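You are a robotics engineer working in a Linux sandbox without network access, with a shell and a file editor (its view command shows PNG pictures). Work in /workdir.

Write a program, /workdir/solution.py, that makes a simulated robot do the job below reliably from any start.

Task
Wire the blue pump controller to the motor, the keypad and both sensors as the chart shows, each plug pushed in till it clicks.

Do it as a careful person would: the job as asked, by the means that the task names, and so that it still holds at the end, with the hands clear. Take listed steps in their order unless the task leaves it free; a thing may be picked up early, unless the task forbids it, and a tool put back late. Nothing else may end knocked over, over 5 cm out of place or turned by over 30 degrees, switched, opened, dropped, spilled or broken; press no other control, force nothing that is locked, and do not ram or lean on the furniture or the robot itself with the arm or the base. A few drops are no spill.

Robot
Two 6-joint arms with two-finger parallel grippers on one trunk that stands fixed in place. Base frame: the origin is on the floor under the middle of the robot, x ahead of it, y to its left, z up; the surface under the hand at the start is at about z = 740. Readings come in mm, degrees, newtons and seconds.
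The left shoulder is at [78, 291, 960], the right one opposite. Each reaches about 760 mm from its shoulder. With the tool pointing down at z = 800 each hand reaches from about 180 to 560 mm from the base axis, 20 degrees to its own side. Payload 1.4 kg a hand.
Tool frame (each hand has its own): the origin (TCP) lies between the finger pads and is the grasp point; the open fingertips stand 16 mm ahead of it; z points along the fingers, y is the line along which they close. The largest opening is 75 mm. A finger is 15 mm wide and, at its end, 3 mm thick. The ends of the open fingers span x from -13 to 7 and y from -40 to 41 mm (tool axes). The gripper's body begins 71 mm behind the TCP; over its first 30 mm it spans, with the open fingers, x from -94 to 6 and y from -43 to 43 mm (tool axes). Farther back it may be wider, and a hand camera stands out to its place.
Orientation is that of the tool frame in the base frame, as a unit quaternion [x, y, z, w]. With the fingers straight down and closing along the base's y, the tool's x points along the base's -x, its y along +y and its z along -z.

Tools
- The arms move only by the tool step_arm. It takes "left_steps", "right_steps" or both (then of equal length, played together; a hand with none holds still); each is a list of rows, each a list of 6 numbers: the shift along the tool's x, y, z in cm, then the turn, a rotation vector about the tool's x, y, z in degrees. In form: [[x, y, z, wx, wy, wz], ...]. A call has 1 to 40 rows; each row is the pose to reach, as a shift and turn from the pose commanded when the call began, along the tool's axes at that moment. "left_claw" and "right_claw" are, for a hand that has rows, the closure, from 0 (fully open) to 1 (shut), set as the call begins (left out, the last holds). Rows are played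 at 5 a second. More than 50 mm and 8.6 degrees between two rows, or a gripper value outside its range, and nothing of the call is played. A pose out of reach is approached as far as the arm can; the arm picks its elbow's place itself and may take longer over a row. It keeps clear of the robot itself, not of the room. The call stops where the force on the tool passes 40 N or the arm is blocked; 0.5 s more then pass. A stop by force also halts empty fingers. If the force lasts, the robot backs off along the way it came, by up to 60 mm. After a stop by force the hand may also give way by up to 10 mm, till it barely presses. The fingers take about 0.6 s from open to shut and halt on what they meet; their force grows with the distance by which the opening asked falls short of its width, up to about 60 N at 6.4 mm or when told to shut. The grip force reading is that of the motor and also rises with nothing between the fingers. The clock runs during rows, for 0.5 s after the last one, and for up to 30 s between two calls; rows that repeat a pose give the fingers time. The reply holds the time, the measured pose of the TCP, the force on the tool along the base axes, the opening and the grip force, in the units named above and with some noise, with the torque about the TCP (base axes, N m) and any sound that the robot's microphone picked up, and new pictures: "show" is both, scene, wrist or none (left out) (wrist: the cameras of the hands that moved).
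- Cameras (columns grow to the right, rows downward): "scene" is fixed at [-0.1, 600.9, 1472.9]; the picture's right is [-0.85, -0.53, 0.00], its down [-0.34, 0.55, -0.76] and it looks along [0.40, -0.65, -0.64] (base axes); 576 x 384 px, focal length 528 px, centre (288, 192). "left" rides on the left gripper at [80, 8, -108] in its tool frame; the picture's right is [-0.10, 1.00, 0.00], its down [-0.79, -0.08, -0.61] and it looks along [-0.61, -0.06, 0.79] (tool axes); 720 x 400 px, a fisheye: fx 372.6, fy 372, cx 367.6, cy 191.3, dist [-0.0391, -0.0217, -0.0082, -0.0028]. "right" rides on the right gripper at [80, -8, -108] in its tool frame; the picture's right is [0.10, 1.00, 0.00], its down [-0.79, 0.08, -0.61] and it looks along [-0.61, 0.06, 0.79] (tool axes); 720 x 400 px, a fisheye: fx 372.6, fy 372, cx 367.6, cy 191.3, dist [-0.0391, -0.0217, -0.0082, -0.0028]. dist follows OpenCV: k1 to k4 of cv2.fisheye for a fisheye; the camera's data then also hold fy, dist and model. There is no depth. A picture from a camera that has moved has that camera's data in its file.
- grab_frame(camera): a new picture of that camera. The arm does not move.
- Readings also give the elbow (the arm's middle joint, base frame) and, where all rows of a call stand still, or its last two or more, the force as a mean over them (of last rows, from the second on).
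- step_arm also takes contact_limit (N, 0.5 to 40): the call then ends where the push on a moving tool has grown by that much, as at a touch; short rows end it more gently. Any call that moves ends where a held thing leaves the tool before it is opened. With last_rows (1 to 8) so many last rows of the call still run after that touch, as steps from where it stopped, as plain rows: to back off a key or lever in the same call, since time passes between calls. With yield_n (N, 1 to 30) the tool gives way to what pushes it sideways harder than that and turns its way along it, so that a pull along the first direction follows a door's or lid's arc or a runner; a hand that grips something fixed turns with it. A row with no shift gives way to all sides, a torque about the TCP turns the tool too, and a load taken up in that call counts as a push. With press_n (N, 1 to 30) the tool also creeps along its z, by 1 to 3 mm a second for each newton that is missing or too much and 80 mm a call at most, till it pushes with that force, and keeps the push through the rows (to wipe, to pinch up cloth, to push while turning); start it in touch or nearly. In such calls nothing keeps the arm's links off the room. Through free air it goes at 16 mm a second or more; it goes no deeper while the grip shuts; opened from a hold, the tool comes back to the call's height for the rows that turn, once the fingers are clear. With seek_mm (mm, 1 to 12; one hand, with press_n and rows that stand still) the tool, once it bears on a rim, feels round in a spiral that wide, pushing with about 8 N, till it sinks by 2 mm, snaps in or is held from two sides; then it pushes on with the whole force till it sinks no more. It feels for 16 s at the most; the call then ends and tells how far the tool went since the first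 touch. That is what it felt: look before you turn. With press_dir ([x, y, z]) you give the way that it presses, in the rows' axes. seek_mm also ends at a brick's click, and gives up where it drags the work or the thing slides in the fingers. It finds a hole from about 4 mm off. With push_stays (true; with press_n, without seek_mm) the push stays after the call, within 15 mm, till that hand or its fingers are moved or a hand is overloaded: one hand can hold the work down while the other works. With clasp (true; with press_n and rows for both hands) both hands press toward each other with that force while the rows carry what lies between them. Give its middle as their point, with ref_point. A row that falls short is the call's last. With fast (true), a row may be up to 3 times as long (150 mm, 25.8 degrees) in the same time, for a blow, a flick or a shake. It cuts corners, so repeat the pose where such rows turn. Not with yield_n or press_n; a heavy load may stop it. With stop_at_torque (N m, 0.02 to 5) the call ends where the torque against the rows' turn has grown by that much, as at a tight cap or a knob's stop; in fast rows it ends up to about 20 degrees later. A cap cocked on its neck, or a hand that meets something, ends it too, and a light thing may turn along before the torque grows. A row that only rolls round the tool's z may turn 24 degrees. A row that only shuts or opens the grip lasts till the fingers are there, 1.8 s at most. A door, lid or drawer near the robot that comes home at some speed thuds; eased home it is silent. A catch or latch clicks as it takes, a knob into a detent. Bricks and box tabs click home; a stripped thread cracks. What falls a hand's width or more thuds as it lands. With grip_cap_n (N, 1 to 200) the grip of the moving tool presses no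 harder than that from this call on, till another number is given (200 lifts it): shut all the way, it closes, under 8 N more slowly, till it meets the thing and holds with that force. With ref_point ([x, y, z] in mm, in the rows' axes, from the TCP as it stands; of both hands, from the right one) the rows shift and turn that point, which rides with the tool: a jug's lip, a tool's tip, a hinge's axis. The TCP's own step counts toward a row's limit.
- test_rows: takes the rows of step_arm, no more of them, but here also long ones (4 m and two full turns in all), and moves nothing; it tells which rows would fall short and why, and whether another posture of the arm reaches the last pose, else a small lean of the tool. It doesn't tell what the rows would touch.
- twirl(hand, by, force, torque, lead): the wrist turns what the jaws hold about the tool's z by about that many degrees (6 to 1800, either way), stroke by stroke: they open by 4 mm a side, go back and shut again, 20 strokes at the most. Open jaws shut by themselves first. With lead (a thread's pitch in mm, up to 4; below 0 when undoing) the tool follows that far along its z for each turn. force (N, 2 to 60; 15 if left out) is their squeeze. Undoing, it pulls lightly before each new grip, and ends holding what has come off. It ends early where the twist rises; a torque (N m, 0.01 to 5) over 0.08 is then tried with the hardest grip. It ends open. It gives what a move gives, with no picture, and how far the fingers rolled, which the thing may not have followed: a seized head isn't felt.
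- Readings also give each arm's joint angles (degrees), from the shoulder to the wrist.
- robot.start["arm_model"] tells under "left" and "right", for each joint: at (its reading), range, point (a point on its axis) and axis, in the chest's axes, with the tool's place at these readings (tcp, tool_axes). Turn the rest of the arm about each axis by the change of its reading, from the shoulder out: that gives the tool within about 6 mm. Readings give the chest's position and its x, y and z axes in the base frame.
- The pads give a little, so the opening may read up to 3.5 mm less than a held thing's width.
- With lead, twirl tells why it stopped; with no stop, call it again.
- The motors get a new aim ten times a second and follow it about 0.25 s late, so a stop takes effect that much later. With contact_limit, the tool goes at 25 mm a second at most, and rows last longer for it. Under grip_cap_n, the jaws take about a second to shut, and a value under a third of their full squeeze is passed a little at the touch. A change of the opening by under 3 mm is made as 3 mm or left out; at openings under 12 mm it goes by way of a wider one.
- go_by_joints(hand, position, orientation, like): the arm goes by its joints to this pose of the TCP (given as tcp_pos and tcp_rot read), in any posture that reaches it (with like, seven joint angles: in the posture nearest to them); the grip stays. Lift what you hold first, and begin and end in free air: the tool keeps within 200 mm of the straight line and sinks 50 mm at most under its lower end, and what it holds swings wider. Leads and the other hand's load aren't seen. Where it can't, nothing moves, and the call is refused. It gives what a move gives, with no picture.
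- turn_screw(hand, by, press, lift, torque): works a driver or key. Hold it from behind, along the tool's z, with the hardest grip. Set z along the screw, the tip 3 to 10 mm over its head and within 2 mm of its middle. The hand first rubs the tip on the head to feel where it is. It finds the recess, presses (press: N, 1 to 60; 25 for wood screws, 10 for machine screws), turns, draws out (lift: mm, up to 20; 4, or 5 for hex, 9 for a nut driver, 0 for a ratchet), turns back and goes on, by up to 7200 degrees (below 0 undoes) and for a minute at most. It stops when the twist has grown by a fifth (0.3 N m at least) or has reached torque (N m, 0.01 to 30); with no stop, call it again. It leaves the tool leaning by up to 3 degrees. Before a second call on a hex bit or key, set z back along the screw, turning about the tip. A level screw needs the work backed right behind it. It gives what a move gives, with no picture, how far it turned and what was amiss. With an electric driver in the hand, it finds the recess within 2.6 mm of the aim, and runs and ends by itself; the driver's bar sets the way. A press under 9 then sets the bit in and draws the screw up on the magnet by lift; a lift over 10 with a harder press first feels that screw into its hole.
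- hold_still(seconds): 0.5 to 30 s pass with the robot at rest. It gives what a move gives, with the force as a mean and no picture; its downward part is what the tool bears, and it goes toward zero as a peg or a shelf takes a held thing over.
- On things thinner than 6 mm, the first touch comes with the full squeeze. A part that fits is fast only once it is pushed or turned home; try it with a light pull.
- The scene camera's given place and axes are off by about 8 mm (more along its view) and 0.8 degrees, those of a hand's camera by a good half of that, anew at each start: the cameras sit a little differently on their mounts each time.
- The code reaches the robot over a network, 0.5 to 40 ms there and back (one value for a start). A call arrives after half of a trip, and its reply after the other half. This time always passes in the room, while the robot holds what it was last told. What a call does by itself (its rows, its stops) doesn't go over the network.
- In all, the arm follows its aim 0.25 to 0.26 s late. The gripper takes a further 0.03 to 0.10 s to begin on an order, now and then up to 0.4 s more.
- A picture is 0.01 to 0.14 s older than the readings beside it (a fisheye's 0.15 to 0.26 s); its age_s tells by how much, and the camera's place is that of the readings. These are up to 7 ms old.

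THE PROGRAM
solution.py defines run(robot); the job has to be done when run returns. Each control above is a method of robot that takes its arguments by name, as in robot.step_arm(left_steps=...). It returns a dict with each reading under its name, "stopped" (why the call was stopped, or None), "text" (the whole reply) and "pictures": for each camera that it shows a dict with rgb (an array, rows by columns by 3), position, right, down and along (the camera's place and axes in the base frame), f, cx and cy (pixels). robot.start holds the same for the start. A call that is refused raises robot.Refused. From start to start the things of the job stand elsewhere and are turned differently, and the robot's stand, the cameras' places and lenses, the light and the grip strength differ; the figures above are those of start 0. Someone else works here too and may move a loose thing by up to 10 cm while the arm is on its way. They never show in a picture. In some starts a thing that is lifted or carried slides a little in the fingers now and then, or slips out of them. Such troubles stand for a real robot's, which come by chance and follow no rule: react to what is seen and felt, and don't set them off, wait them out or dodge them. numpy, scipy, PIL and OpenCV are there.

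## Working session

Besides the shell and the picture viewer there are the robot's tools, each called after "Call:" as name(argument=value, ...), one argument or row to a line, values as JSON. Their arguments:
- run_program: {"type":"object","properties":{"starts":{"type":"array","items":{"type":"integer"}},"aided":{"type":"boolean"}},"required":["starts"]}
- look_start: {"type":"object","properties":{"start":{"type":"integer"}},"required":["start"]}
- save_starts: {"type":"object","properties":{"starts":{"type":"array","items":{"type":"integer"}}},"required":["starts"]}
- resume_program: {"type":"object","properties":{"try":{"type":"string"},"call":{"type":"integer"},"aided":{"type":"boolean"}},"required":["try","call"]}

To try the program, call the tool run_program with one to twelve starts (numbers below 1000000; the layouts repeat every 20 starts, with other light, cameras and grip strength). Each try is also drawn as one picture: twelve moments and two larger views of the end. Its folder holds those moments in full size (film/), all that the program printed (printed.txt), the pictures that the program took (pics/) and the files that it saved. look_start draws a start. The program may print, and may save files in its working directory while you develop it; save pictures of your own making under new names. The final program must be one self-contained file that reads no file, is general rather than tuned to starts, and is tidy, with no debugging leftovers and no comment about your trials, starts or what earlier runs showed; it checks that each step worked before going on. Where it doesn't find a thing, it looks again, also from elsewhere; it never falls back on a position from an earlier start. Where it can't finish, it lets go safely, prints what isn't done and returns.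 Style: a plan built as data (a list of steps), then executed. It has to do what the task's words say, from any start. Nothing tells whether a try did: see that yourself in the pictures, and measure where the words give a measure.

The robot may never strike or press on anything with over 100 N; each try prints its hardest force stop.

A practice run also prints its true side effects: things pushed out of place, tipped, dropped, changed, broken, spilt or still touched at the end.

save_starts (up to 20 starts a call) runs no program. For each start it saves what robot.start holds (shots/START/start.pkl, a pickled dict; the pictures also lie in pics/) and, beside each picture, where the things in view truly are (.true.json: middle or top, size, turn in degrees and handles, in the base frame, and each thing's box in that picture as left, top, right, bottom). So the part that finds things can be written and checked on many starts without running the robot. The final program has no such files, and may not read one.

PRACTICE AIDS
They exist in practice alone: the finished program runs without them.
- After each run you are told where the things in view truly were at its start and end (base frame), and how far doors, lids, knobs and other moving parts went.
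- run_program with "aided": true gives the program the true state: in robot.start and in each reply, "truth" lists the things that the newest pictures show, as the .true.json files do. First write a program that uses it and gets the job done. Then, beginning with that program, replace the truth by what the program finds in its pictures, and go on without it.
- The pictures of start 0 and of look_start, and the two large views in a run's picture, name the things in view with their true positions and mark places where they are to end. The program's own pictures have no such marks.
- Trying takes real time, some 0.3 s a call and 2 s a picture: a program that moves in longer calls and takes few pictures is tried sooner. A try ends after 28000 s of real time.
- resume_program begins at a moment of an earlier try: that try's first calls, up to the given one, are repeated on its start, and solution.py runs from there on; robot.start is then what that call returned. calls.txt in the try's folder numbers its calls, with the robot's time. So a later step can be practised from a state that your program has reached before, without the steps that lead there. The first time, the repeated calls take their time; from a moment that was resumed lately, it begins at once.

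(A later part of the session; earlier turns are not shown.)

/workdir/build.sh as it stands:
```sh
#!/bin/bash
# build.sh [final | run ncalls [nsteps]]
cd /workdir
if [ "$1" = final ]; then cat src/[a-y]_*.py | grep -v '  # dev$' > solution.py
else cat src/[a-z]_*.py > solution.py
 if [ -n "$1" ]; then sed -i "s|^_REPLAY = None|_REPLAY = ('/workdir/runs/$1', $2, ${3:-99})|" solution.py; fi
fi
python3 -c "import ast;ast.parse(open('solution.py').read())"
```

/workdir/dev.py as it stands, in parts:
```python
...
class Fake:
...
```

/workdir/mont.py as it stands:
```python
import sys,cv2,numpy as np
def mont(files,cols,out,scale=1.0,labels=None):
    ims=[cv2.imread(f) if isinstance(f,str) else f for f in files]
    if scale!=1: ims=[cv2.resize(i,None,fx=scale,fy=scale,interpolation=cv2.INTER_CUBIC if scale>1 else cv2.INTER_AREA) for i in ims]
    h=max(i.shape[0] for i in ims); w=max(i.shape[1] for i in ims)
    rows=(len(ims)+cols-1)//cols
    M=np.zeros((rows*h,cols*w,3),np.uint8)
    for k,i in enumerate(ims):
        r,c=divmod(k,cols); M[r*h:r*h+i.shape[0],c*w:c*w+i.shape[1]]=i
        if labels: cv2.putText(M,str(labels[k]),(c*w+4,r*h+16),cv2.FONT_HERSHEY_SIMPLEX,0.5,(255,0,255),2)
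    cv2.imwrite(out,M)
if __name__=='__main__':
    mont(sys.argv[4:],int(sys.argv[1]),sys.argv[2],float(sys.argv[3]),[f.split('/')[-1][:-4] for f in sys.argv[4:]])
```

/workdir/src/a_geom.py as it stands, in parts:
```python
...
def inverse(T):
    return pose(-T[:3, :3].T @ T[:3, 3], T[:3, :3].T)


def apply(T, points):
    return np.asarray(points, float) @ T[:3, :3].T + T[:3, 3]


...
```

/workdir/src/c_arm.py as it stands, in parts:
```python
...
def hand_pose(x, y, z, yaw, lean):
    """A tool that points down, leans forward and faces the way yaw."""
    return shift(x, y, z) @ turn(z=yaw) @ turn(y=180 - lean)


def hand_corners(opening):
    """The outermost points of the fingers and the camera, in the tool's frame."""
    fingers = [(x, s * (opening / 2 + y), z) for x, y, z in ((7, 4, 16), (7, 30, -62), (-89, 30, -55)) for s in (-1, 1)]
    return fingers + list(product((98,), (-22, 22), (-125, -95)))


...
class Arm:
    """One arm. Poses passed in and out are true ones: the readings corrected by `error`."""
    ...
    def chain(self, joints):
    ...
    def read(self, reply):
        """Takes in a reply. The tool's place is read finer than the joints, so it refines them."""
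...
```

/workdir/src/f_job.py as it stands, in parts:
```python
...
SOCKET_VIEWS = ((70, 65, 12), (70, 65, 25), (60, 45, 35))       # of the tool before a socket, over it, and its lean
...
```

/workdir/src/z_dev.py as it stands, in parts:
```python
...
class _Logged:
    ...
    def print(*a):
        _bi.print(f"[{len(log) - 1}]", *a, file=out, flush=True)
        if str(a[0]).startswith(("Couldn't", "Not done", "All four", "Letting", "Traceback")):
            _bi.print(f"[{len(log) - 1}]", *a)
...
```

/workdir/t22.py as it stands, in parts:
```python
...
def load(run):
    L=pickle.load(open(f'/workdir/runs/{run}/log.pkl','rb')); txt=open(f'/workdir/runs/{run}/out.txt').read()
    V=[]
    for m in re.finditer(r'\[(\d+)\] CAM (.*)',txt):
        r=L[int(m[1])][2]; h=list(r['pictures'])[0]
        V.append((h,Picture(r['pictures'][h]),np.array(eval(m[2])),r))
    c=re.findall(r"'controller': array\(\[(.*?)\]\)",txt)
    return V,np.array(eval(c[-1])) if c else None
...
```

```bash
cd /workdir; cut -c1-200 runs/026_start8/out.txt | grep -v '\] look\|feed\|lined' | head -40; python3 - <<'E'
import pickle,numpy as np
L=pickle.load(open('runs/026_start8/log.pkl','rb'))
for i in range(147,156):
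    n,k,r=L[i]; print(i,n,len(k.get('left_steps',[])),r['text'][:700].replace('\n',' | '),'\n', [ (t['centre'],t['yaw'],t['foot_top_z']) for t in r.get('truth',[]) if t['name']=='yellow plug'])
print(L[0][2]['arm_model']['left']['range'])
E
```

```text
[139] STEP plug the yellow lead into the controller
[141] seen [('red', array([263.,  39.]), -130, 2, 2.49), ('yellow', array([379.,  35.]), -98, 4, 2.47), ('white', array([ 288., -204.]), 91, -2, 2.16)]
[142] hover 0.91 0.83 [ 0.69 -1.32  4.52 83.2  -0.07 -1.6 ] [376.91  34.04 749.59] -99 88
[143] hover 0.9 0.9 [ 0.19  1.76  0.89 -3.28 -0.12 -0.11] [376.07  33.97 750.07] -99 84
[143] pick yellow [376.07  33.97 748.65] -99 left 36 0 0 0 0
[144] hover 0.9 0.9 [ 0.14  1.   -0.34  2.9   0.71  0.17] [376.48  33.77 749.61] -98 87
[146] miss [ 0.73 -0.69  0.48  0.29  0.32  0.03] [-1.2  0.6  0.2]
[148] grip 0.68 [ 1.28 -0.04  0.32 -0.28 -0.13 -0.  ] 0.69 [ 1.36 -0.07  0.32 -0.28 -0.16 -0.01] 12.9 [-2.   12.95 -0.25]
[148] set down [340.91  34.04 756.74] -99 145
[149] Couldn't plug the yellow lead into the controller: the left arm stopped short: out of reach
[149] set down [340.39  33.69 756.74] -99 145
[150] Letting go where the plug is: the left arm stopped short: out of reach
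[156] seen [('yellow', array([367.,  29.]), -108, -1, 2.49), ('red', array([272.,  52.]), -123, 2, 2.47), ('white', array([ 286., -203.]), 90, 2, 2.17)]
[158] hover 0.92 0.84 [ 2.41 -0.81  1.57  1.14 -6.13 -2.39] [365.6   26.76 747.12] -110 0
[158] pick yellow [365.6   26.76 747.  ] -110 left 36.0 35 8.0 0.0 0
[159] hover 0.9 0.77 [ 0.61 -0.21  0.3  -0.3  -0.32 -0.14] [365.19  26.26 747.3 ] -110 0
[162] miss [ 0.54 -0.27 -0.46  0.02  0.04 -0.08] [-0.6  0.8  3.2]
[164] grip 0.87 [ 0.3  -0.11  0.63  0.02 -0.12 -0.12] 0.87 [ 0.26 -0.11  0.66  0.01 -0.18 -0.12] 15.0 [-9.4   0.09 10.45]
[165] grip 0.79 [ 0.34 -0.11  0.51  0.03 -0.36 -0.18] 0.79 [ 0.54 -0.12  0.44  0.04 -0.6  -0.17] 15.0 [-9.39  0.08 10.61]
[166] grip 0.8 [ 0.26 -0.11  0.5   0.06 -0.27 -0.18] 0.8 [ 0.36 -0.12  0.48  0.06 -0.43 -0.18] 15.0 [-9.32  0.09 10.59]
[167] grip 0.8 [ 0.25 -0.12  0.56  0.07 -0.55 -0.2 ] 0.81 [ 0.42 -0.12  0.51  0.07 -0.85 -0.19] 15.0 [-9.27  0.1  10.58]
[173] stroke 14 (0, 0, 0, 0) [ 6.77 -0.97  0.06] [ 0.04 -0.86  0.15] None 15.0 ([470.0, -28.0, 785.0], -90.0, 91)
[174] stroke 18 (0, 0, 0, 0) [8.93 0.34 0.08] [ 0.29 -0.55 -0.04] None 15.0 ([471.0, -28.0, 785.0], -90.0, 91)
[175] stroke 22 (0, 0, 0, 0) [12.64 -0.4  -0.07] [-0.01 -1.05  0.03] snap 15.0 ([475.0, -28.0, 785.0], -90.0, 91)
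[178] check controller yellow 0.92 0.87 [-0.5   0.34  0.16  0.16 -0.29 -0.  ]
[178] STEP plug the red lead into the controller
[180] seen [('red', array([260.,  36.]), -128, 2, 2.49), ('white', array([ 288., -204.]), 91, -2, 2.17)]
[182] hover 0.93 0.85 [ 2.65  0.91  2.54 -2.08 -6.9  -0.82] [258.49  33.32 748.64] -129 0
[182] pick red [258.49  33.32 748.  ] -129 left 42.0 35 8.0 0.0 0
[183] hover 0.92 0.91 [ 0.42 -0.46  0.91 -0.42 -0.66 -0.25] [257.87  33.29 748.91] -129 0
[184] miss [-0.74 -0.57 -0.35 -0.1   0.02 -0.14] [ 0.7 -0.3  3.7]
[186] grip 0.88 [ 0.72  0.01  0.99  0.05 -0.19 -0.21] 0.88 [ 0.88  0.    0.95  0.05 -0.3  -0.21] 21.1 [-7.62 -0.03  9.71]
[188] grip 0.82 [-0.09  0.16  1.22  0.07  0.02 -0.22] 0.81 [-0.7   0.2   1.47  0.07  0.33 -0.23] 21.3 [-6.84 -0.18  9.45]
[189] grip 0.91 [-0.13  0.19  1.28  0.02 -0.55 -0.16] 0.91 [-0.59  0.21  1.48  0.02 -0.49 -0.17] 21.3 [-6.7  -0.2   9.45]
[190] grip 0.89 [-0.1   0.16  1.23  0.03 -0.43 -0.19] 0.89 [-0.59  0.18  1.43  0.03 -0.33 -0.19] 21.1 [-6.75 -0.18  9.49]
[195] stroke 14 (0, 0, 0, 0) [ 5.73 -1.6   0.42] [-0.33 -0.64  0.08] None 21.1 ([469.0, -76.0, 784.0], -91.0, 91)
[196] stroke 18 (0, 0, 0, 0) [ 8.51  0.27 -0.1 ] [-0.06 -0.59  0.07] None 21.1 ([471.0, -76.0, 784.0], -91.0, 91)
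[197] stroke 22 (0, 0, 0, 0) [11.95 -1.18  0.26] [-0.43 -0.41  0.02] snap 21.1 ([475.0, -76.0, 785.0], -90.0, 91)
[200] check controller red 0.9 0.86 [-0.46  0.48  0.08 -0.26 -0.03 -0.36]
[200] STEP plug the white lead into the controller
147 step_arm 4 t: 440.6 | left_tcp_pos: [374.5, 21.6, 761.8] | left_tcp_rot: [0.751, 0.66, 0.006, 0.015] | left_force: [0.3, 0.6, 0.4] | left_mean force: [-0.09, 0.41, 0.14] | left_moment: [0.01, 0.02, 0.0] | left_opening: 12.9 | left_finger_force: 54.4 | left_joint angles: [46.5, 49.8, 0.0, 84.5, 44.1, 90.7, -51.0] | left_elbow: [212.9, 139.0, 1129.9] | right_tcp_pos: [287.8, -386.3, 962.3] | right_tcp_rot: [-0.013, 0.996, 0.011, 0.089] | right_force: [-0.4, -0.4, -0.9] | right_mean force: [0.05, 0.17, -0.2] | right_moment: [-0.02, 0.03, -0.01] | right_opening: 75.0 | right_finger_force: 0.1 | right_joint angles: [-20.3, -5.6, 0.0, 113.0, 63.5, 85.1, -21.4] | right_elbow: [55.0, -298.0, 1223.0] | left joints allow a turn about the tool's z of 
 [([379.0, 25.0, 748.0], -23.0, [740.0, 757.0]), ([475.0, 90.0, 784.0], -90.0, [777.0, 792.0])]
148 step_arm 9 t: 442.9 | left_tcp_pos: [375.8, 23.4, 819.7] | left_tcp_rot: [0.75, 0.661, 0.005, 0.015] | left_force: [0.6, -0.5, -0.9] | left_mean force: [0.17, -0.01, -0.93] | left_moment: [0.0, -0.03, 0.03] | left_opening: 12.9 | left_finger_force: 53.9 | left_joint angles: [46.1, 43.8, 0.0, 80.9, 53.5, 90.5, -51.1] | left_elbow: [199.8, 153.9, 1151.0] | right_tcp_pos: [287.8, -386.3, 962.3] | right_tcp_rot: [-0.013, 0.996, 0.011, 0.089] | right_force: [0.0, -0.1, 0.0] | right_mean force: [0.26, -0.14, 0.12] | right_moment: [-0.03, -0.02, -0.02] | right_opening: 75.0 | right_finger_force: 0.2 | right_joint angles: [-20.3, -5.6, 0.0, 113.0, 63.5, 85.1, -21.4] | right_elbow: [55.0, -298.0, 1223.0] |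 left joints allow a turn about the tool's  
 [([379.0, 26.0, 806.0], -27.0, [798.0, 814.0]), ([475.0, 90.0, 784.0], -90.0, [777.0, 792.0])]
149 step_arm 31 t: 449.9 | left_tcp_pos: [325.2, 26.5, 786.4] | left_tcp_rot: [0.66, 0.584, 0.287, 0.375] | left_force: [-0.2, 0.8, 0.6] | left_moment: [0.01, 0.01, -0.01] | left_opening: 12.9 | left_finger_force: 54.3 | left_joint angles: [67.1, 36.3, 0.0, 136.2, -32.6, 133.7, -46.5] | left_elbow: [128.0, 138.1, 1173.0] | left hand out of reach, approached as far as the arm can: row 31 (row 31: the arm would meet the robot's body; short by 10.0 mm and 0.0 degrees) | right_tcp_pos: [287.8, -386.3, 962.4] | right_tcp_rot: [-0.013, 0.996, 0.011, 0.089] | right_force: [0.9, -0.8, -0.9] | right_moment: [-0.03, -0.02, -0.01] | right_opening: 75.0 | right_finger_force: 0.1 | right_joint angles: [-20.3, -5.6, 0.0, 113.0, 63.5, 85.1, -21.4] | right 
 [([342.0, 27.0, 775.0], -11.0, [764.0, 785.0]), ([475.0, 90.0, 784.0], -90.0, [777.0, 792.0])]
150 step_arm 8 t: 452.0 | left_tcp_pos: [326.0, 24.8, 789.7] | left_tcp_rot: [0.66, 0.582, 0.291, 0.375] | left_force: [-0.1, 0.2, 0.9] | left_moment: [0.02, 0.02, -0.01] | left_opening: 12.9 | left_finger_force: 54.6 | left_joint angles: [67.3, 36.0, 0.0, 135.8, -31.9, 134.2, -46.8] | left_elbow: [128.0, 138.0, 1173.9] | left hand out of reach, approached as far as the arm can: row 7 (row 7: the arm would meet the robot's body; short by 7.0 mm and 0.0 degrees) | right_tcp_pos: [287.8, -386.3, 962.4] | right_tcp_rot: [-0.013, 0.996, 0.011, 0.089] | right_force: [0.6, 0.6, -0.6] | right_moment: [-0.01, 0.01, -0.03] | right_opening: 75.0 | right_finger_force: 0.1 | right_joint angles: [-20.3, -5.6, 0.0, 113.0, 63.5, 85.1, -21.4] | right_elbo 
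 [([343.0, 25.0, 778.0], -11.0, [768.0, 788.0]), ([475.0, 90.0, 785.0], -90.0, [777.0, 792.0])]
151 step_arm 4 t: 453.5 | left_tcp_pos: [326.9, 23.7, 790.8] | left_tcp_rot: [0.657, 0.582, 0.29, 0.38] | left_force: [0.3, 0.4, 0.4] | left_mean force: [-0.17, -0.1, 0.25] | left_moment: [-0.04, 0.04, 0.02] | left_opening: 27.9 | left_finger_force: 0.0 | left_joint angles: [67.2, 36.0, 0.0, 135.8, -32.5, 134.2, -46.9] | left_elbow: [127.8, 139.0, 1174.0] | right_tcp_pos: [287.8, -386.3, 962.4] | right_tcp_rot: [-0.013, 0.996, 0.011, 0.089] | right_force: [0.5, -0.1, -0.2] | right_mean force: [0.14, 0.07, -0.31] | right_moment: [-0.01, 0.02, 0.01] | right_opening: 75.0 | right_finger_force: 0.0 | right_joint angles: [-20.3, -5.6, 0.0, 113.0, 63.5, 85.1, -21.4] | right_elbow: [55.0, -298.0, 1223.0] | left joints allow a turn about the tool's z  
 [([369.0, 20.0, 747.0], 159.0, [740.0, 754.0]), ([475.0, 90.0, 785.0], -90.0, [777.0, 792.0])]
152 step_arm 5 t: 455.1 | left_tcp_pos: [296.4, 28.6, 807.8] | left_tcp_rot: [0.66, 0.579, 0.293, 0.379] | left_force: [0.1, -0.6, -0.3] | left_moment: [0.01, 0.02, -0.02] | left_opening: 27.9 | left_finger_force: 0.0 | left_joint angles: [72.2, 30.1, 0.0, 138.9, -25.9, 137.5, -41.9] | left_elbow: [106.0, 155.0, 1188.0] | right_tcp_pos: [287.8, -386.3, 962.5] | right_tcp_rot: [-0.013, 0.996, 0.011, 0.089] | right_force: [0.5, -0.3, 0.0] | right_moment: [0.01, -0.02, -0.04] | right_opening: 75.0 | right_finger_force: 0.1 | right_joint angles: [-20.3, -5.6, 0.0, 113.0, 63.5, 85.1, -21.4] | right_elbow: [54.0, -297.9, 1223.3] | left joints allow a turn about the tool's z of: [0.0, -30.0] | chest position: [-0.0, -0.0, 959.9] | chest axes: [[1.0,  
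 [([369.0, 20.0, 747.0], 159.0, [740.0, 754.0]), ([475.0, 90.0, 785.0], -90.0, [777.0, 792.0])]
153 step_arm 39 t: 463.6 | left_tcp_pos: [292.1, 376.2, 958.8] | left_tcp_rot: [-0.011, 0.995, 0.005, 0.097] | left_force: [-1.1, -0.6, -1.2] | left_moment: [0.02, 0.0, 0.03] | left_opening: 27.9 | left_finger_force: 0.0 | left_joint angles: [-17.2, -6.8, 0.0, 114.9, 61.0, 87.4, -15.7] | left_elbow: [49.0, 296.9, 1222.0] | right_tcp_pos: [287.8, -386.3, 962.5] | right_tcp_rot: [-0.013, 0.996, 0.011, 0.089] | right_force: [-1.0, 0.0, 0.3] | right_moment: [0.01, -0.01, -0.03] | right_opening: 75.0 | right_finger_force: 0.0 | right_joint angles: [-20.3, -5.6, 0.0, 113.0, 63.5, 85.1, -21.4] | right_elbow: [54.0, -297.9, 1223.3] | left joints allow a turn about the tool's z of: [100.0, -140.0] | chest position: [-0.0, -0.0, 959.9] | chest axes: [[1. 
 [([369.0, 20.0, 747.0], 159.0, [740.0, 754.0]), ([475.0, 90.0, 785.0], -90.0, [777.0, 792.0])]
154 go_by_joints 0 t: 464.3 | left_tcp_pos: [294.9, 376.7, 959.2] | left_tcp_rot: [-0.01, 0.996, 0.003, 0.092] | left_force: [-0.6, -0.1, 0.1] | left_moment: [-0.01, -0.03, 0.01] | left_opening: 27.9 | left_finger_force: 0.1 | left_joint angles: [-17.1, -5.6, 0.0, 113.7, 61.6, 87.3, -15.7] | left_elbow: [55.0, 298.0, 1223.0] | right_tcp_pos: [287.8, -386.3, 962.5] | right_tcp_rot: [-0.013, 0.996, 0.011, 0.089] | right_force: [0.2, -0.3, -0.6] | right_moment: [-0.02, -0.02, -0.02] | right_opening: 75.0 | right_finger_force: 0.1 | right_joint angles: [-20.3, -5.6, 0.0, 113.0, 63.5, 85.1, -21.4] | right_elbow: [54.0, -297.9, 1223.3] | chest position: [-0.0, -0.0, 959.9] | chest axes: [[1.0, 0.0, 0.0], [0.0, 1.0, 0.0], [0.0, 0.0, 1.0]] 
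 [([369.0, 20.0, 747.0], 159.0, [740.0, 754.0]), ([475.0, 90.0, 785.0], -90.0, [777.0, 792.0])]
155 step_arm 22 t: 469.4 | left_tcp_pos: [346.7, -5.4, 891.2] | left_tcp_rot: [-0.009, 0.999, -0.013, 0.051] | left_force: [-1.4, 0.4, 0.0] | left_mean force: [-1.23, 1.2, -0.59] | left_moment: [0.05, -0.01, 0.01] | left_opening: 74.7 | left_finger_force: 0.0 | left_joint angles: [43.8, 36.8, 0.0, 75.3, 62.8, 93.0, 44.6] | left_elbow: [189.1, 177.1, 1171.1] | right_tcp_pos: [287.8, -386.2, 962.3] | right_tcp_rot: [-0.013, 0.996, 0.011, 0.09] | right_force: [0.5, -0.4, 0.4] | right_mean force: [-0.02, 0.09, 0.07] | right_moment: [-0.01, -0.02, -0.01] | right_opening: 75.0 | right_finger_force: 0.1 | right_joint angles: [-20.3, -5.6, 0.0, 113.0, 63.5, 85.1, -21.4] | right_elbow: [54.0, -297.9, 1223.3] | left joints allow a turn about the tool's z 
 [([369.0, 20.0, 747.0], 159.0, [740.0, 754.0]), ([475.0, 90.0, 785.0], -90.0, [777.0, 792.0])]
[[-148.0, 173.0], [-88.0, 118.0], [0.0, 0.0], [2.0, 175.0], [-88.0, 88.0], [2.0, 178.0], [-118.0, 118.0]]
```

```bash
cd /workdir; python3 - <<'E'
from dev import *
L=pickle.load(open('runs/026_start8/log.pkl','rb')); a=Arm(Fake(L[0][2]),'left')
for i in (148,149,150,152):
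    a.read(L[i][2]); T,P,A=a.chain(a.joints); print(i,T[:3,3]); print(P); print(apply(inverse(T),P[3:])); print(apply(T,hand_corners(a.opening)))
E
```

```text
148 [375.79  23.39 819.69]
[[  60.    300.    919.1 ]
 [  73.84  285.6   960.  ]
 [ 200.54  153.94 1150.54]
 [ 363.99  -15.74 1060.45]
 [ 393.    -45.89  987.75]
 [ 366.59  -18.07  951.2 ]]
[[ -43.41    0.45 -240.31]
 [ -68.75   30.78 -166.33]
 [ -43.99    0.01 -131.01]]
[[366.76  31.37 803.3 ]
 [387.49  28.77 803.93]
 [338.76  35.91 880.47]
 [411.06  26.82 882.67]
 [326.95 -59.44 874.71]
 [399.24 -68.54 876.91]
 [362.7  125.43 942.7 ]
 [363.55 124.93 912.71]
 [406.33 119.94 944.02]
 [407.19 119.44 914.04]]
149 [325.27  26.45 786.35]
[[  60.    300.    919.1 ]
 [  67.76  281.59  960.  ]
 [ 128.51  137.6  1172.76]
 [ 164.1    53.5   937.63]
 [ 194.37  -18.23  906.43]
 [ 211.46    3.95  861.45]]
[[  -6.83   35.23 -219.79]
 [ -71.14   28.7  -166.33]
 [ -43.99    0.01 -131.01]]
[[333.62  31.17 768.4 ]
 [345.22  30.42 785.77]
 [255.41  44.55 789.95]
 [295.89  41.93 850.53]
 [246.5  -51.27 791.76]
 [286.98 -53.89 852.33]
 [225.8  143.86 831.43]
 [250.33 139.07 814.83]
 [250.23 142.28 867.99]
 [274.76 137.49 851.39]]
150 [325.97  24.77 789.67]
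[[  60.    300.    919.1 ]
 [  67.71  281.57  960.  ]
 [ 127.62  138.49 1173.6 ]
 [ 164.18   51.42  939.71]
 [ 194.27  -20.43  908.62]
 [ 211.6     1.86  863.78]]
[[  -6.31   35.35 -219.34]
 [ -70.98   28.84 -166.33]
 [ -43.99    0.01 -131.01]]
[[334.45  29.61 771.81]
 [345.93  28.75 789.26]
 [256.09  42.87 792.85]
 [296.11  39.9  853.71]
 [247.16 -52.97 794.04]
 [287.18 -55.94 854.9 ]
 [226.16 141.93 834.67]
 [250.82 137.24 818.23]
 [250.32 140.14 871.4 ]
 [274.97 135.45 854.96]]
152 [296.48  28.59 807.8 ]
[[  60.    300.    919.1 ]
 [  66.08  280.97  960.  ]
 [ 106.45  154.82 1188.35]
 [ 138.7    54.34  959.25]
 [ 161.87  -18.04  923.77]
 [ 181.37    6.33  880.95]]
[[  -7.51   40.64 -216.31]
 [ -73.35   26.42 -166.33]
 [ -43.99    0.01 -131.01]]
[[301.08  33.67 783.71]
 [320.52  32.17 813.85]
 [222.59  47.33 804.05]
 [270.19  43.64 877.85]
 [213.21 -48.46 805.32]
 [260.81 -52.14 879.12]
 [196.83 146.29 851.74]
 [221.6  141.45 835.53]
 [220.66 144.44 888.69]
 [245.43 139.61 872.47]]
```

```bash
cd /workdir; python3 - <<'E'
p='src/c_arm.py'; s=open(p).read()
def rep(a,b,n=1):
    global s
    assert s.count(a)==n,(a,s.count(a)); s=s.replace(a,b)
rep('''"""The outermost points of the fingers and the camera, in the tool's frame."""''','''"""The outermost points of the fingers, the camera and the wrist, in the tool's frame."""''')
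rep('''    return fingers + list(product((98,), (-22, 22), (-125, -95)))''','''    return [*fingers, *product((98,), (-22, 22), (-125, -95)), *product((-90, 0), (-55, 55), (-166,))]''')
open(p,'w').write(s)
E
./build.sh 023_start8 139 1
```

```text
(no output)
```

Call:
resume_program(
  try="023_start8",
  call=139,
  aided=true,
)

```text
start 8: the program ran to its end; ended at 508 s after 33 calls; force stops 0; side effects: none; picture: runs/027_start8/film.png
truly, at the start (base frame, mm): red lead middle [372.0, 92.0, 743.0]; red plug middle [298.0, -18.0, 748.0], turned 154.0 degrees; red plug middle [335.0, -34.0, 748.0], turned 159.0 degrees; yellow lead middle [396.0, 57.0, 745.0]; yellow plug middle [412.0, -51.0, 747.0], turned -159.0 degrees; yellow plug middle [454.0, -34.0, 747.0], turned -161.0 degrees; blue lead middle [338.0, -252.0, 744.0]; blue plug middle [376.0, -152.0, 747.0], turned -34.0 degrees; blue plug middle [413.0, -175.0, 747.0], turned -31.0 degrees; white lead middle [326.0, -266.0, 744.0]; white plug middle [260.0, -152.0, 747.0], turned 20.0 degrees; white plug middle [293.0, -138.0, 747.0], turned 23.0 degrees
truly, at the end (base frame, mm): red lead middle [395.0, 137.0, 750.0]; red plug middle [267.0, 34.0, 748.0], turned 139.0 degrees; red plug middle [475.0, 210.0, 785.0], turned -89.0 degrees; yellow lead middle [422.0, 84.0, 764.0]; yellow plug middle [475.0, -28.0, 785.0], turned -90.0 degrees; yellow plug middle [475.0, 90.0, 785.0], turned -90.0 degrees; blue lead middle [392.0, -270.0, 765.0]; blue plug middle [474.0, -172.0, 785.0], turned -90.0 degrees; blue plug middle [474.0, -290.0, 785.0], turned -90.0 degrees; white lead middle [343.0, -357.0, 754.0]; white plug middle [287.0, -207.0, 747.0],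 turned -1.0 degrees; white plug middle [474.0, -410.0, 785.0], turned -90.0 degrees; wiring chart middle [803.0, -172.0, 873.0], turned -85.0 degrees
```

```bash
cd /workdir; cut -c1-200 runs/027_start8/out.txt | grep -v '\] look\|feed\|lined' | head -60
```

```text
[139] STEP plug the yellow lead into the controller
[141] seen [('yellow', array([379.,  35.]), -98, 4, 2.5), ('red', array([263.,  39.]), -130, 2, 2.49), ('white', array([ 286., -203.]), 90, 1, 2.18)]
[142] hover 0.91 0.81 [ 1.01 -1.57  4.76 83.52 -0.28 -1.2 ] [376.8   33.75 749.48] -99 87
[143] hover 0.88 0.9 [-0.13  1.86  0.81 -2.98  0.04 -0.01] [376.11  33.99 750.19] -99 84
[143] pick yellow [376.11  33.99 748.63] -99 left 36 0 0 0 0
[144] hover 0.88 0.9 [ 0.22  1.05 -0.35  2.1   0.62 -0.01] [376.52  33.7  749.64] -98 87
[146] miss [ 0.13 -0.02 -0.99 -0.06  0.22 -0.1 ] [-0.9  0.5  0.2]
[148] grip 0.72 [ 1.24 -0.05  0.2  -0.28 -0.48 -0.  ] 0.73 [ 1.24 -0.06  0.23 -0.25 -0.79  0.  ] 12.9 [-1.19 14.92 -0.12]
[148] set down [412.8   21.75 755.76] -99 145
[155] seen [('red', array([268.,  44.]), -129, 2, 2.5), ('yellow', array([432.,  25.]), -83, 0, 2.48), ('white', array([ 285., -203.]), 90, 2, 2.19)]
[156] hover 0.9 0.72 [ 1.58 -0.35 -0.34 -0.11 -0.58 -0.58] [432.28  23.49 746.83] -84 0
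[156] pick yellow [432.28  23.49 747.  ] -84 left 36.0 30 8.0 0.0 0
[157] hover 0.9 0.73 [-0.49 -0.19  0.04 -0.29 -0.19 -0.15] [432.04  23.95 747.04] -84 0
[158] miss [ 0.25 -1.36 -0.39  0.01  0.16  0.05] [0.3 0.9 0.5]
[160] grip 0.88 [ 0.71 -0.08  0.09 -0.01  0.14 -0.15] 0.88 [ 1.45 -0.12 -0.27  0.01 -0.11 -0.11] 15.0 [-8.75  0.06 11.3 ]
[161] grip 0.78 [ 0.63 -0.08  0.08  0.03  0.35 -0.23] 0.78 [ 1.17 -0.11 -0.17  0.04  0.33 -0.2 ] 15.0 [-8.72  0.05 11.28]
[162] grip 0.8 [ 0.53 -0.09  0.08  0.04  0.22 -0.26] 0.8 [ 1.03 -0.11 -0.15  0.05  0.15 -0.24] 15.0 [-8.59  0.05 11.3 ]
[163] grip 0.82 [ 0.57 -0.08  0.13  0.03  0.19 -0.24] 0.83 [ 1.07 -0.11 -0.09  0.04  0.08 -0.22] 15.0 [-8.62  0.05 11.25]
[168] stroke 14 (0, 0, 0, 0) [ 7.32 -1.67  0.43] [-0.13 -0.81  0.03] None 15.0 ([471.0, -28.0, 785.0], -90.0, 91)
[169] stroke 18 (0, 0, 0, 0) [12.64 -0.73  0.25] [-0.18 -0.99  0.04] snap 15.0 ([475.0, -28.0, 785.0], -90.0, 91)
[172] check controller yellow 0.91 0.87 [-0.81  0.34  0.36  0.48  0.02 -0.4 ]
```

```bash
cd /workdir; cut -c1-200 runs/023_start18/out.txt | sed -n '/plug the yellow lead into the controller/,$p' | grep -v 'seen\|hover' | head -130; grep -h "\] check" runs/02[234]*/out.txt | sed 's/.*\[ *\(-\?[0-9.]*\) .*\]$/\1/' | sort -n | awk '{a[NR]=$1} END{print NR, a[1],a[2],a[3],a[4],a[5],a[6],a[8],a[10],a[15],a[20],a[int(NR/2)],a[NR-5],a[NR]}'
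```

```text
[152] STEP plug the yellow lead into the controller
[153] look {'cont': 1.0, 'moto': 0.97} [0.01 0.48 0.48]
[154] look {} [-0.55 -0.16  0.2 ]
[155] look {'cont': 1.0, 'keyp': 0.95} [-0.71  0.23  0.6 ]
[155] pick yellow [415.5  152.52 747.  ] -38 left 36.0 35 8.0 0 0
[156] look {'cont': 1.0, 'keyp': 0.98} [-0.23  0.22 -0.09]
[157] miss [ 0.94 -0.66 -0.7   0.31  0.02 -0.01] [-1.7  0.5  2.9]
[159] grip 0.82 [ 0.24 -0.02  0.92  0.02  0.46 -0.09] 0.8 [-0.47 -0.01  1.2   0.02  0.98 -0.09] 15.0 [-9.44  0.01 10.09]
[160] lined [-1.02 -0.86 -0.46  0.31  0.13  0.02] [ 0.25 -0.03 -0.89]
[160] look {'cont': 1.0, 'keyp': 1.0, 'moto': 1.0} [-0.2  -0.49  0.12]
[160] grip 0.81 [-0.06  0.01  0.48  0.02 -1.06 -0.05] 0.83 [ 0.03  0.01  0.44  0.02 -1.57 -0.04] 15.0 [-8.86 -0.02 10.76]
[161] lined [ 0.87  0.63 -0.05 -0.11 -0.19  0.05] [-0.99  0.69  0.1 ]
[161] look {'cont': 0.99, 'keyp': 1.0, 'moto': 1.0, 'pres': 0.97} [-0.34  0.35 -0.97]
[161] grip 0.77 [ 0.11  0.03  0.45  0.02 -1.46 -0.1 ] 0.8 [ 0.61  0.02  0.25  0.02 -2.37 -0.1 ] 15.0 [-8.96 -0.05 10.86]
[162] lined [-2.01 -2.01  0.72 -0.18 -0.46  0.01] [-1.06  0.42  0.21]
[162] look {'cont': 0.99, 'keyp': 1.0, 'moto': 0.97, 'pres': 0.95} [-0.32 -0.24 -0.59]
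[162] grip 0.77 [-0.    0.05  0.55  0.01 -1.68 -0.08] 0.76 [ 0.55  0.04  0.32  0.01 -2.71 -0.07] 15.0 [-8.8  -0.06 10.79]
[163] feed 6 [-6.81  0.94 -1.47] [-0.13  0.13 -0.1 ] ([458.0, 123.0, 783.0], -90.0, 92)
[164] feed 3 [-2.54  1.68 -0.65] [0.3  0.27 0.16] ([462.0, 124.0, 784.0], -90.0, 92)
[165] feed 0 [-0.22  0.31 -0.71] [ 0.12  0.25 -0.24] ([464.0, 122.0, 784.0], -90.0, 92)
[166] feed -3 [ 0.64  0.18 -0.24] [ 0.06  0.14 -0.02] ([465.0, 122.0, 784.0], -90.0, 92)
[167] stroke 14 (0, 0, 0, 0) [ 4.58 -0.24 -0.13] [ 0.14 -0.7   0.3 ] None 15.0 ([469.0, 122.0, 784.0], -90.0, 93)
[168] stroke 18 (0, 0, 0, 0) [ 6.11  0.13 -0.01] [ 0.14 -0.56  0.05] None 15.0 ([470.0, 122.0, 784.0], -90.0, 93)
[169] stroke 22 (0, 0, 0, 0) [ 7.03 -0.36  0.07] [ 0.13 -0.65 -0.04] None 15.0 ([472.0, 122.0, 784.0], -90.0, 93)
[170] stroke 28 (0, 0, 0, 0) [ 8.41 -0.81  0.54] [ 0.17 -0.58 -0.11] None 15.0 ([473.0, 122.0, 784.0], -90.0, 93)
[171] stroke 28 (0, 0, 1.5, 0) [10.54 -0.84  0.12] [ 0.15  0.74 -0.07] snap 15.0 ([475.0, 122.0, 785.0], -90.0, 91)
[174] look {'cont': 1.0, 'keyp': 1.0, 'moto': 0.96, 'pres': 0.86} [ 1.35  0.3  -0.76]
[174] check controller yellow 0.92 0.85 [-2.71  0.39  1.91 -0.44 -0.67 -0.17]
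[178] stroke 14 (0, 0, 0, 0) [9.38 0.17 0.2 ] [ 0.48  0.07 -0.28] None 15.0 ([475.0, 122.0, 784.0], -90.0, 91)
[179] stroke 18 (0, 0, 0, 0) [ 9.24 -0.09  0.46] [ 0.41  0.27 -0.16] None 15.0 ([475.0, 122.0, 785.0], -90.0, 91)
[180] stroke 22 (0, 0, 0, 0) [ 9.34 -0.48  0.36] [ 0.46  0.34 -0.38] None 15.0 ([476.0, 122.0, 785.0], -90.0, 91)
[181] stroke 28 (0, 0, 0, 0) [ 9.53 -0.19  0.4 ] [ 0.42  0.26 -0.16] None 15.0 ([476.0, 122.0, 785.0], -90.0, 91)
[182] stroke 28 (0, 0, 1.5, 0) [ 9.16 -0.45  0.28] [ 0.77  1.38 -0.05] None 15.0 ([476.0, 122.0, 785.0], -90.0, 90)
[183] stroke 28 (0, 0, 0, 1.5) [9.9  1.42 0.41] [0.64 0.46 1.08] None 15.0 ([475.0, 122.0, 785.0], -89.0, 91)
[186] look {'cont': 1.0, 'keyp': 1.0, 'moto': 0.97, 'pres': 0.89} [-0.14 -0.3   0.03]
[186] check controller yellow 0.92 0.84 [-2.18  0.29  1.87 -0.16 -0.31 -0.02]
[186] STEP plug the red lead into the controller
[187] look {'cont': 1.0, 'moto': 0.97} [0.67 0.49 0.91]
[188] look {} [-0.58 -0.14  0.18]
[189] look {'cont': 0.98} [-1.11 -0.91  0.67]
[189] pick red [285.97  68.73 748.  ] -85 left 42.0 35 8.0 0 0
[190] look {'cont': 0.96} [ 0.85  1.3  -0.09]
[191] miss [-0.68 -0.4  -0.27  0.    0.06 -0.22] [0.1 2.5 7.3]
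[193] grip 0.91 [-0.14  0.06  1.75 -0.02 -0.4  -0.13] 0.92 [-0.79  0.09  2.   -0.02 -0.2  -0.12] 21.1 [-6.81 -0.08  9.05]
[194] lined [ 1.47  1.22  1.24 -0.36  0.3   0.04] [-0.64  0.41  0.32]
[194] look {'cont': 1.0, 'keyp': 1.0, 'moto': 1.0, 'pres': 1.0} [-0.92 -0.45 -0.56]
[194] grip 0.84 [-0.5   0.13  1.6  -0.01  0.05 -0.16] 0.79 [-1.57  0.17  1.99 -0.    0.54 -0.15] 21.1 [-6.52 -0.15  9.15]
[195] lined [ 1.47  0.32  1.29 -0.25  0.29  0.06] [-0.74  1.09  0.  ]
[195] look {'cont': 0.98, 'keyp': 1.0, 'moto': 0.9, 'pres': 1.0} [-0.2   0.53 -1.26]
[195] grip 0.77 [-0.91  0.15  1.85  0.04 -0.11 -0.2 ] 0.81 [-2.39  0.22  2.39  0.03  0.52 -0.17] 21.1 [-6.09 -0.17  8.92]
[196] lined [ 1.93  0.25  0.78 -0.38  0.27  0.32] [-1.01  0.95 -0.03]
[196] look {'cont': 0.99, 'keyp': 1.0, 'pres': 1.0} [-0.28 -0.13 -0.36]
[196] grip 0.74 [-0.73  0.1   1.85  0.03 -0.42 -0.23] 0.86 [-2.08  0.17  2.34  0.03  0.08 -0.2 ] 21.1 [-6.23 -0.12  8.96]
[197] feed 6 [-7.56  0.68 -2.36] [0.22 0.26 0.07] ([456.0, 74.0, 782.0], -91.0, 91)
[198] feed 3 [-2.83  0.29 -1.73] [ 0.03  0.3  -0.15] ([460.0, 74.0, 783.0], -91.0, 91)
[199] feed 0 [-0.27  1.76 -1.18] [0.37 0.12 0.13] ([463.0, 75.0, 783.0], -91.0, 91)
[200] feed -3 [-0.3   1.72 -3.07] [0.49 0.7  0.  ] ([463.0, 75.0, 782.0], -91.0, 90)
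[201] feed -3 [ 0.31  1.24 -1.77] [ 0.38  0.99 -0.04] ([463.0, 75.0, 782.0], -91.0, 90)
[202] feed -3 [ 0.09  1.09 -2.63] [ 0.22  0.41 -0.05] ([463.0, 75.0, 781.0], -91.0, 91)
[203] stroke 14 (0, 0, 0, 0) [-0.18  0.88 -2.79] [0.06 0.47 0.07] None 21.1 ([463.0, 74.0, 781.0], -91.0, 91)
[204] stroke 18 (0, 0, 0, 0) [-0.14  1.19 -2.69] [0.15 0.39 0.03] None 21.1 ([463.0, 75.0, 781.0], -91.0, 91)
[206] lined [ 1.48 -1.08 -0.12  0.03 -0.08 -0.05] [ 0.81 -0.85 -0.29]
[206] look {'cont': 0.99, 'keyp': 1.0, 'moto': 0.75, 'pres': 1.0} [ 0.28 -0.2  -0.09]
[206] grip 0.81 [-0.82  0.12  1.9   0.02 -0.5  -0.13] 0.85 [-2.12  0.18  2.39  0.02 -0.03 -0.13] 21.1 [-6.12 -0.13  8.9 ]
[207] lined [ 2.56  1.02  0.74 -0.37  0.01  0.32] [-1.18  0.52  0.06]
[207] look {'cont': 0.98, 'keyp': 1.0, 'pres': 1.0} [-0.17 -0.01  0.14]
[207] grip 0.83 [-0.73  0.15  1.83  0.   -0.65 -0.11] 0.85 [-1.81  0.19  2.22  0.01 -0.32 -0.1 ] 21.1 [-6.19 -0.16  9.  ]
[208] feed 6 [-5.42 -1.86 -0.05] [-0.02  0.12 -0.31] ([458.0, 72.0, 784.0], -91.0, 91)
[209] feed 3 [-2.04  2.81 -0.83] [0.23 0.01 0.22] ([461.0, 76.0, 783.0], -90.0, 91)
[210] feed 0 [-1.89  0.66 -2.6 ] [ 0.14  0.29 -0.09] ([461.0, 75.0, 782.0], -91.0, 91)
[211] feed -3 [-0.1   0.02 -2.71] [ 0.49  0.64 -0.21] ([463.0, 74.0, 782.0], -91.0, 90)
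[212] feed -3 [ 0.28  0.08 -2.15] [ 0.21  0.75 -0.13] ([463.0, 74.0, 782.0], -91.0, 90)
[213] feed -3 [ 0.33  0.5  -2.49] [ 0.18  0.68 -0.09] ([463.0, 74.0, 782.0], -91.0, 90)
[214] stroke 14 (0, 0, 0, 0) [-0.08 -0.22 -3.16] [0.01 0.49 0.  ] None 21.1 ([463.0, 74.0, 781.0], -91.0, 90)
[215] stroke 18 (0, 0, 0, 0) [-0.6   0.18 -3.37] [0.15 0.67 0.  ] None 21.1 ([463.0, 74.0, 781.0], -90.0, 90)
[217] lined [ 1.42 -0.33  0.03  0.14  0.02 -0.15] [ 0.82 -0.4  -0.64]
[217] look {'cont': 0.99, 'keyp': 1.0, 'moto': 0.9, 'pres': 1.0} [ 0.31  0.24 -0.19]
[217] grip 0.81 [-0.86  0.11  1.96  0.01 -0.53 -0.1 ] 0.85 [-2.1   0.17  2.41  0.01 -0.13 -0.09] 21.1 [-6.08 -0.12  8.86]
[218] lined [ 1.77  0.59  0.77 -0.3   0.29  0.1 ] [-0.74  0.64  0.21]
[218] look {'cont': 0.98, 'keyp': 1.0, 'pres': 1.0} [-0.61 -0.38 -0.12]
[218] grip 0.85 [-0.71  0.12  1.85  0.03 -0.6  -0.09] 0.85 [-2.    0.18  2.31  0.02 -0.21 -0.07] 21.1 [-6.21 -0.13  8.97]
[219] feed 6 [-7.97 -0.19 -1.82] [0.16 0.36 0.05] ([456.0, 73.0, 783.0], -90.0, 91)
[220] feed 3 [-3.04  0.98  0.07] [0.07 0.19 0.13] ([460.0, 75.0, 785.0], -90.0, 91)
[221] feed 0 [-0.07  0.42 -0.39] [ 0.29  0.01 -0.25] ([463.0, 74.0, 784.0], -91.0, 91)
[222] feed -3 [0.93 0.08 0.04] [0.27 0.4  0.03] ([464.0, 74.0, 785.0], -90.0, 90)
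[223] feed -3 [1.53 0.2  0.39] [-0.01  0.46 -0.14] ([465.0, 74.0, 785.0], -91.0, 90)
[224] stroke 14 (0, 1.3, 0, 0) [ 5.4  -0.77  0.42] [-0.25 -0.55  0.06] None 21.1 ([470.0, 74.0, 784.0], -90.0, 91)
[225] stroke 18 (0, 1.3, 0, 0) [ 6.08 -1.09  0.22] [-0.17 -0.63 -0.09] None 21.1 ([470.0, 74.0, 784.0], -90.0, 91)
[226] stroke 22 (0, 1.3, 0, 0) [10.58 -1.26  0.37] [-0.24 -0.99  0.1 ] snap 21.1 ([475.0, 74.0, 784.0], -90.0, 92)
[229] look {'cont': 1.0, 'keyp': 1.0, 'moto': 0.91, 'pres': 0.97} [ 1.4   0.19 -0.4 ]
[229] check controller red 0.88 0.82 [-2.45  0.32  1.61 -0.63 -0.48 -0.03]
[233] stroke 14 (0, 0, 0, 0) [ 9.7  -0.07  0.44] [ 0.35  0.   -0.26] None 21.1 ([475.0, 74.0, 784.0], -90.0, 92)
[234] stroke 18 (0, 0, 0, 0) [ 9.78 -0.13  0.47] [ 0.39 -0.01 -0.34] None 21.1 ([475.0, 74.0, 784.0], -90.0, 92)
[235] stroke 22 (0, 0, 0, 0) [9.78 0.07 0.41] [ 0.44 -0.09 -0.31] None 21.1 ([475.0, 74.0, 784.0], -90.0, 92)
[236] stroke 28 (0, 0, 0, 0) [9.83 0.07 0.17] [ 0.54 -0.03 -0.39] None 21.1 ([475.0, 74.0, 784.0], -90.0, 92)
[237] stroke 28 (0, 0, 1.5, 0) [ 9.66 -0.44  0.48] [ 0.18  1.54 -0.42] None 21.1 ([475.0, 74.0, 785.0], -90.0, 90)
[238] stroke 28 (0, 0, 0, 1.5) [ 9.58 -0.12  0.51] [0.41 0.35 0.64] None 21.1 ([475.0, 73.0, 785.0], -89.0, 91)
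[241] look {'cont': 1.0, 'keyp': 1.0, 'moto': 0.8, 'pres': 0.97} [ 0.05  0.11 -0.11]
[241] check controller red 0.85 0.8 [-2.29  0.02  1.64 -0.09 -0.34  0.66]
[241] STEP plug the white lead into the controller
[243] look {'cont': 1.0, 'flow': 1.0} [0.64 0.11 0.66]
[244] look {} [-0.28  0.01 -0.02]
[245] look {'cont': 0.97} [0.85 0.22 0.72]
[245] pick white [256.88 -76.53 747.  ] 89 right 34.0 35 8.0 0 0
[246] look {'cont': 0.94} [-0.25 -0.38 -0.19]
[247] miss [-0.43  0.11 -0.5  -0.1   0.21  0.13] [ 0.  -2.1  7.1]
[249] grip 0.68 [ 0.65  0.2   1.16 -0.03  0.2   0.14] 0.7 [ 0.41  0.16  1.36 -0.02  0.7   0.13] 12.9 [-7.6  -0.19 10.44]
[250] lined [ 0.77  0.89 -0.01 -0.47 -0.09 -0.46] [-0.71 -0.67 -0.04]
[250] look {'cont': 0.98, 'flow': 1.0, 'keyp': 0.95, 'pres': 1.0} [-1.41  0.47 -1.58]
[250] grip 0.66 [ 0.22  0.15  1.18 -0.07 -0.19  0.1 ] 0.67 [-0.3   0.11  1.41 -0.06  0.01  0.13] 12.9 [-7.11 -0.15 10.47]
[251] lined [-0.06  0.15  0.45  0.05 -0.02  0.14] [-1.02 -1.43  0.13]
[251] look {'cont': 0.96, 'flow': 0.5, 'keyp': 1.0, 'pres': 1.0} [-0.04 -0.61 -0.87]
[251] grip 0.74 [-0.07  0.12  1.11 -0.05 -0.64  0.09] 0.75 [-0.48  0.07  1.28 -0.04 -0.76  0.11] 12.9 [-6.74 -0.12 10.59]
[252] lined [-1.24  0.01 -0.11 -0.06 -0.57  0.02] [-1.13 -1.17  0.23]
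[252] look {'cont': 0.96, 'keyp': 1.0, 'pres': 1.0} [-0.19  0.07 -0.09]
[252] grip 0.75 [ 0.03  0.16  1.05 -0.05 -0.78  0.15] 0.76 [-0.41  0.11  1.24 -0.04 -0.94  0.13] 12.9 [-6.81 -0.15 10.67]
[253] feed 6 [-4.    2.29  1.74] [ 0.44 -0.23  0.2 ] ([459.0, 28.0, 787.0], -90.0, 90)
[254] feed 3 [-2.43 -0.42 -0.53] [-0.02 -0.05  0.12] ([460.0, 25.0, 785.0], -90.0, 90)
[255] feed 0 [ 0.1  -0.01  0.48] [ 0.04  0.02 -0.04] ([463.0, 26.0, 786.0], -90.0, 90)
[256] feed -3 [ 1.61  0.18 -0.22] [-0.04  0.22  0.06] ([464.0, 26.0, 785.0], -90.0, 89)
[257] stroke 14 (0, 0, 0, 0) [4.95 1.18 0.6 ] [ 0.35 -0.83 -0.16] None 12.9 ([468.0, 26.0, 785.0], -90.0, 90)
[258] stroke 18 (0, 0, 0, 0) [6.01 0.99 0.22] [ 0.22 -0.82 -0.  ] None 12.9 ([469.0, 26.0, 785.0], -90.0, 91)
[259] stroke 22 (0, 0, 0, 0) [9.54 2.37 0.38] [ 0.22 -0.84  0.02] snap 12.9 ([474.0, 26.0, 785.0], -90.0, 90)
[262] look {'cont': 1.0, 'flow': 0.64, 'keyp': 1.0, 'pres': 1.0} [ 0.38 -0.27  0.18]
[262] check controller white 0.92 0.88 [-0.41 -0.04  0.35 -0.11 -0.13 -0.42]
[262] STEP see that the white plug is home in the flow sensor
[263] look {'flow': 1.0, 'pres': 1.0} [1.41 1.13 1.74]
[263] check flow sensor white 0.88 0.84 [-1.37 -0.23  0.66 -1.17 -0.24 -0.09]
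[263] STEP see that the white plug is home in the controller
[264] look {'cont': 1.0, 'flow': 0.64, 'keyp': 1.0, 'pres': 1.0} [-0.44 -1.88 -2.26]
287 -2.71 -2.53 -2.45 -2.29 -2.27 -2.18 -2.14 -1.92 -1.8 -1.74 -0.71 -0.02 0.63
```

```bash
cd /workdir; python3 - <<'E'
import re,glob,numpy as np
R=[]
for f in glob.glob('runs/02[2-7]*/out.txt'):
    for m in re.finditer(r'check (.*?) (\w+) (\S+) (\S+) \[(.*?)\]',open(f).read()):
        R.append([float(m[3]),float(m[4]),*map(float,m[5].split())])
R=np.array(R); print(len(R),R[:,:2].min(0)); x,z=R[:,2],R[:,4]
print(np.polyfit(z,x,1))
for k in (0,0.6,0.8,0.9,1.0): v=x+k*z; print(k,v.mean().round(2),v.std().round(2),v.min().round(2),v.max().round(2))
from dev import *
for back,over,lean in SOCKET_VIEWS:
    e=apply(hand_pose(-back,0,over,0,lean),(83,8,-112))+(16,0,0); print(e,e[0]/e[2])
E
```

```text
292 [0.65 0.57]
[-1.14168775 -0.3180509 ]
0 -0.82 0.53 -2.71 0.63
0.6 -0.56 0.39 -1.57 0.82
0.8 -0.47 0.35 -1.51 0.89
0.9 -0.42 0.34 -1.48 0.92
1.0 -0.38 0.34 -1.45 0.95
[-158.47    8.    157.3 ] -1.007479531127645
[-176.56    8.    131.43] -1.3433609135397375
[-176.23    8.     89.14] -1.9770447542200762
```

```bash
cd /workdir; python3 - <<'E'
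import re,glob,numpy as np,collections
cnt=collections.Counter(); rows=[]
for f in sorted(glob.glob('runs/02[0-7]*/out.txt')):
    txt=open(f).read()
    for blk in re.split(r'\[\d+\] STEP ',txt)[1:]:
        goal=blk.split('\n')[0]
        aims=re.split(r'\] feed 6',blk)[1:]
        if aims: cnt[len(aims)]+=1
        if len(aims)>1: print(f,goal,len(aims))
        for a in aims:
            fs=[np.array(m.split(),float) for m in re.findall(r'feed -?\d \[(.*?)\]','feed 6'+a)]
            rows.append((fs,'snap' in a))
print(cnt)
for j in range(4): print(j,np.mean([r[0][j] for r in rows if len(r[0])>j],0).round(2),np.std([r[0][j] for r in rows if len(r[0])>j],0).round(2))
print('failed'); 
for fs,ok in rows:
    if not ok: print(np.array(fs).round(1).tolist())
print('worst ok',sorted([round(float(np.linalg.norm(fs[-1][1:])),1) for fs,ok in rows if ok])[-12:])
E
```

```text
runs/023_start18/out.txt plug the red lead into the controller 3
Counter({1: 192, 3: 1})
0 [-5.84  0.07 -0.58] [1.28 0.91 0.98]
1 [-2.97  0.06 -0.64] [0.89 0.83 0.84]
2 [-0.14  0.12 -0.66] [0.83 0.73 0.83]
3 [ 1.87  0.13 -0.66] [0.72 0.59 0.79]
failed
[[-7.6, 0.7, -2.4], [-2.8, 0.3, -1.7], [-0.3, 1.8, -1.2], [-0.3, 1.7, -3.1], [0.3, 1.2, -1.8], [0.1, 1.1, -2.6]]
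[[-5.4, -1.9, -0.0], [-2.0, 2.8, -0.8], [-1.9, 0.7, -2.6], [-0.1, 0.0, -2.7], [0.3, 0.1, -2.2], [0.3, 0.5, -2.5]]
worst ok [1.6, 1.6, 1.6, 1.7, 1.8, 2.0, 2.0, 2.1, 2.2, 2.2, 2.2, 2.6]
```

```bash
cd /workdir; python3 - <<'E'
import re,glob,numpy as np,collections
rows=[]
for f in sorted(glob.glob('runs/02[0-7]*/out.txt')):
    txt=open(f).read()
    for a in re.split(r'\] feed 6',txt)[1:]:
        rows.append([np.array(m.split(),float) for m in re.findall(r'feed -?\d \[(.*?)\]','feed 6'+a)][:4])
R=np.array(rows)
for ax in (1,2): print(np.corrcoef(R[:,:,ax].T).round(2))
E
```

```text
[[ 1.   -0.13 -0.03  0.06]
 [-0.13  1.    0.02  0.04]
 [-0.03  0.02  1.    0.04]
 [ 0.06  0.04  0.04  1.  ]]
[[1.   0.17 0.13 0.18]
 [0.17 1.   0.17 0.23]
 [0.13 0.17 1.   0.39]
 [0.18 0.23 0.39 1.  ]]
```

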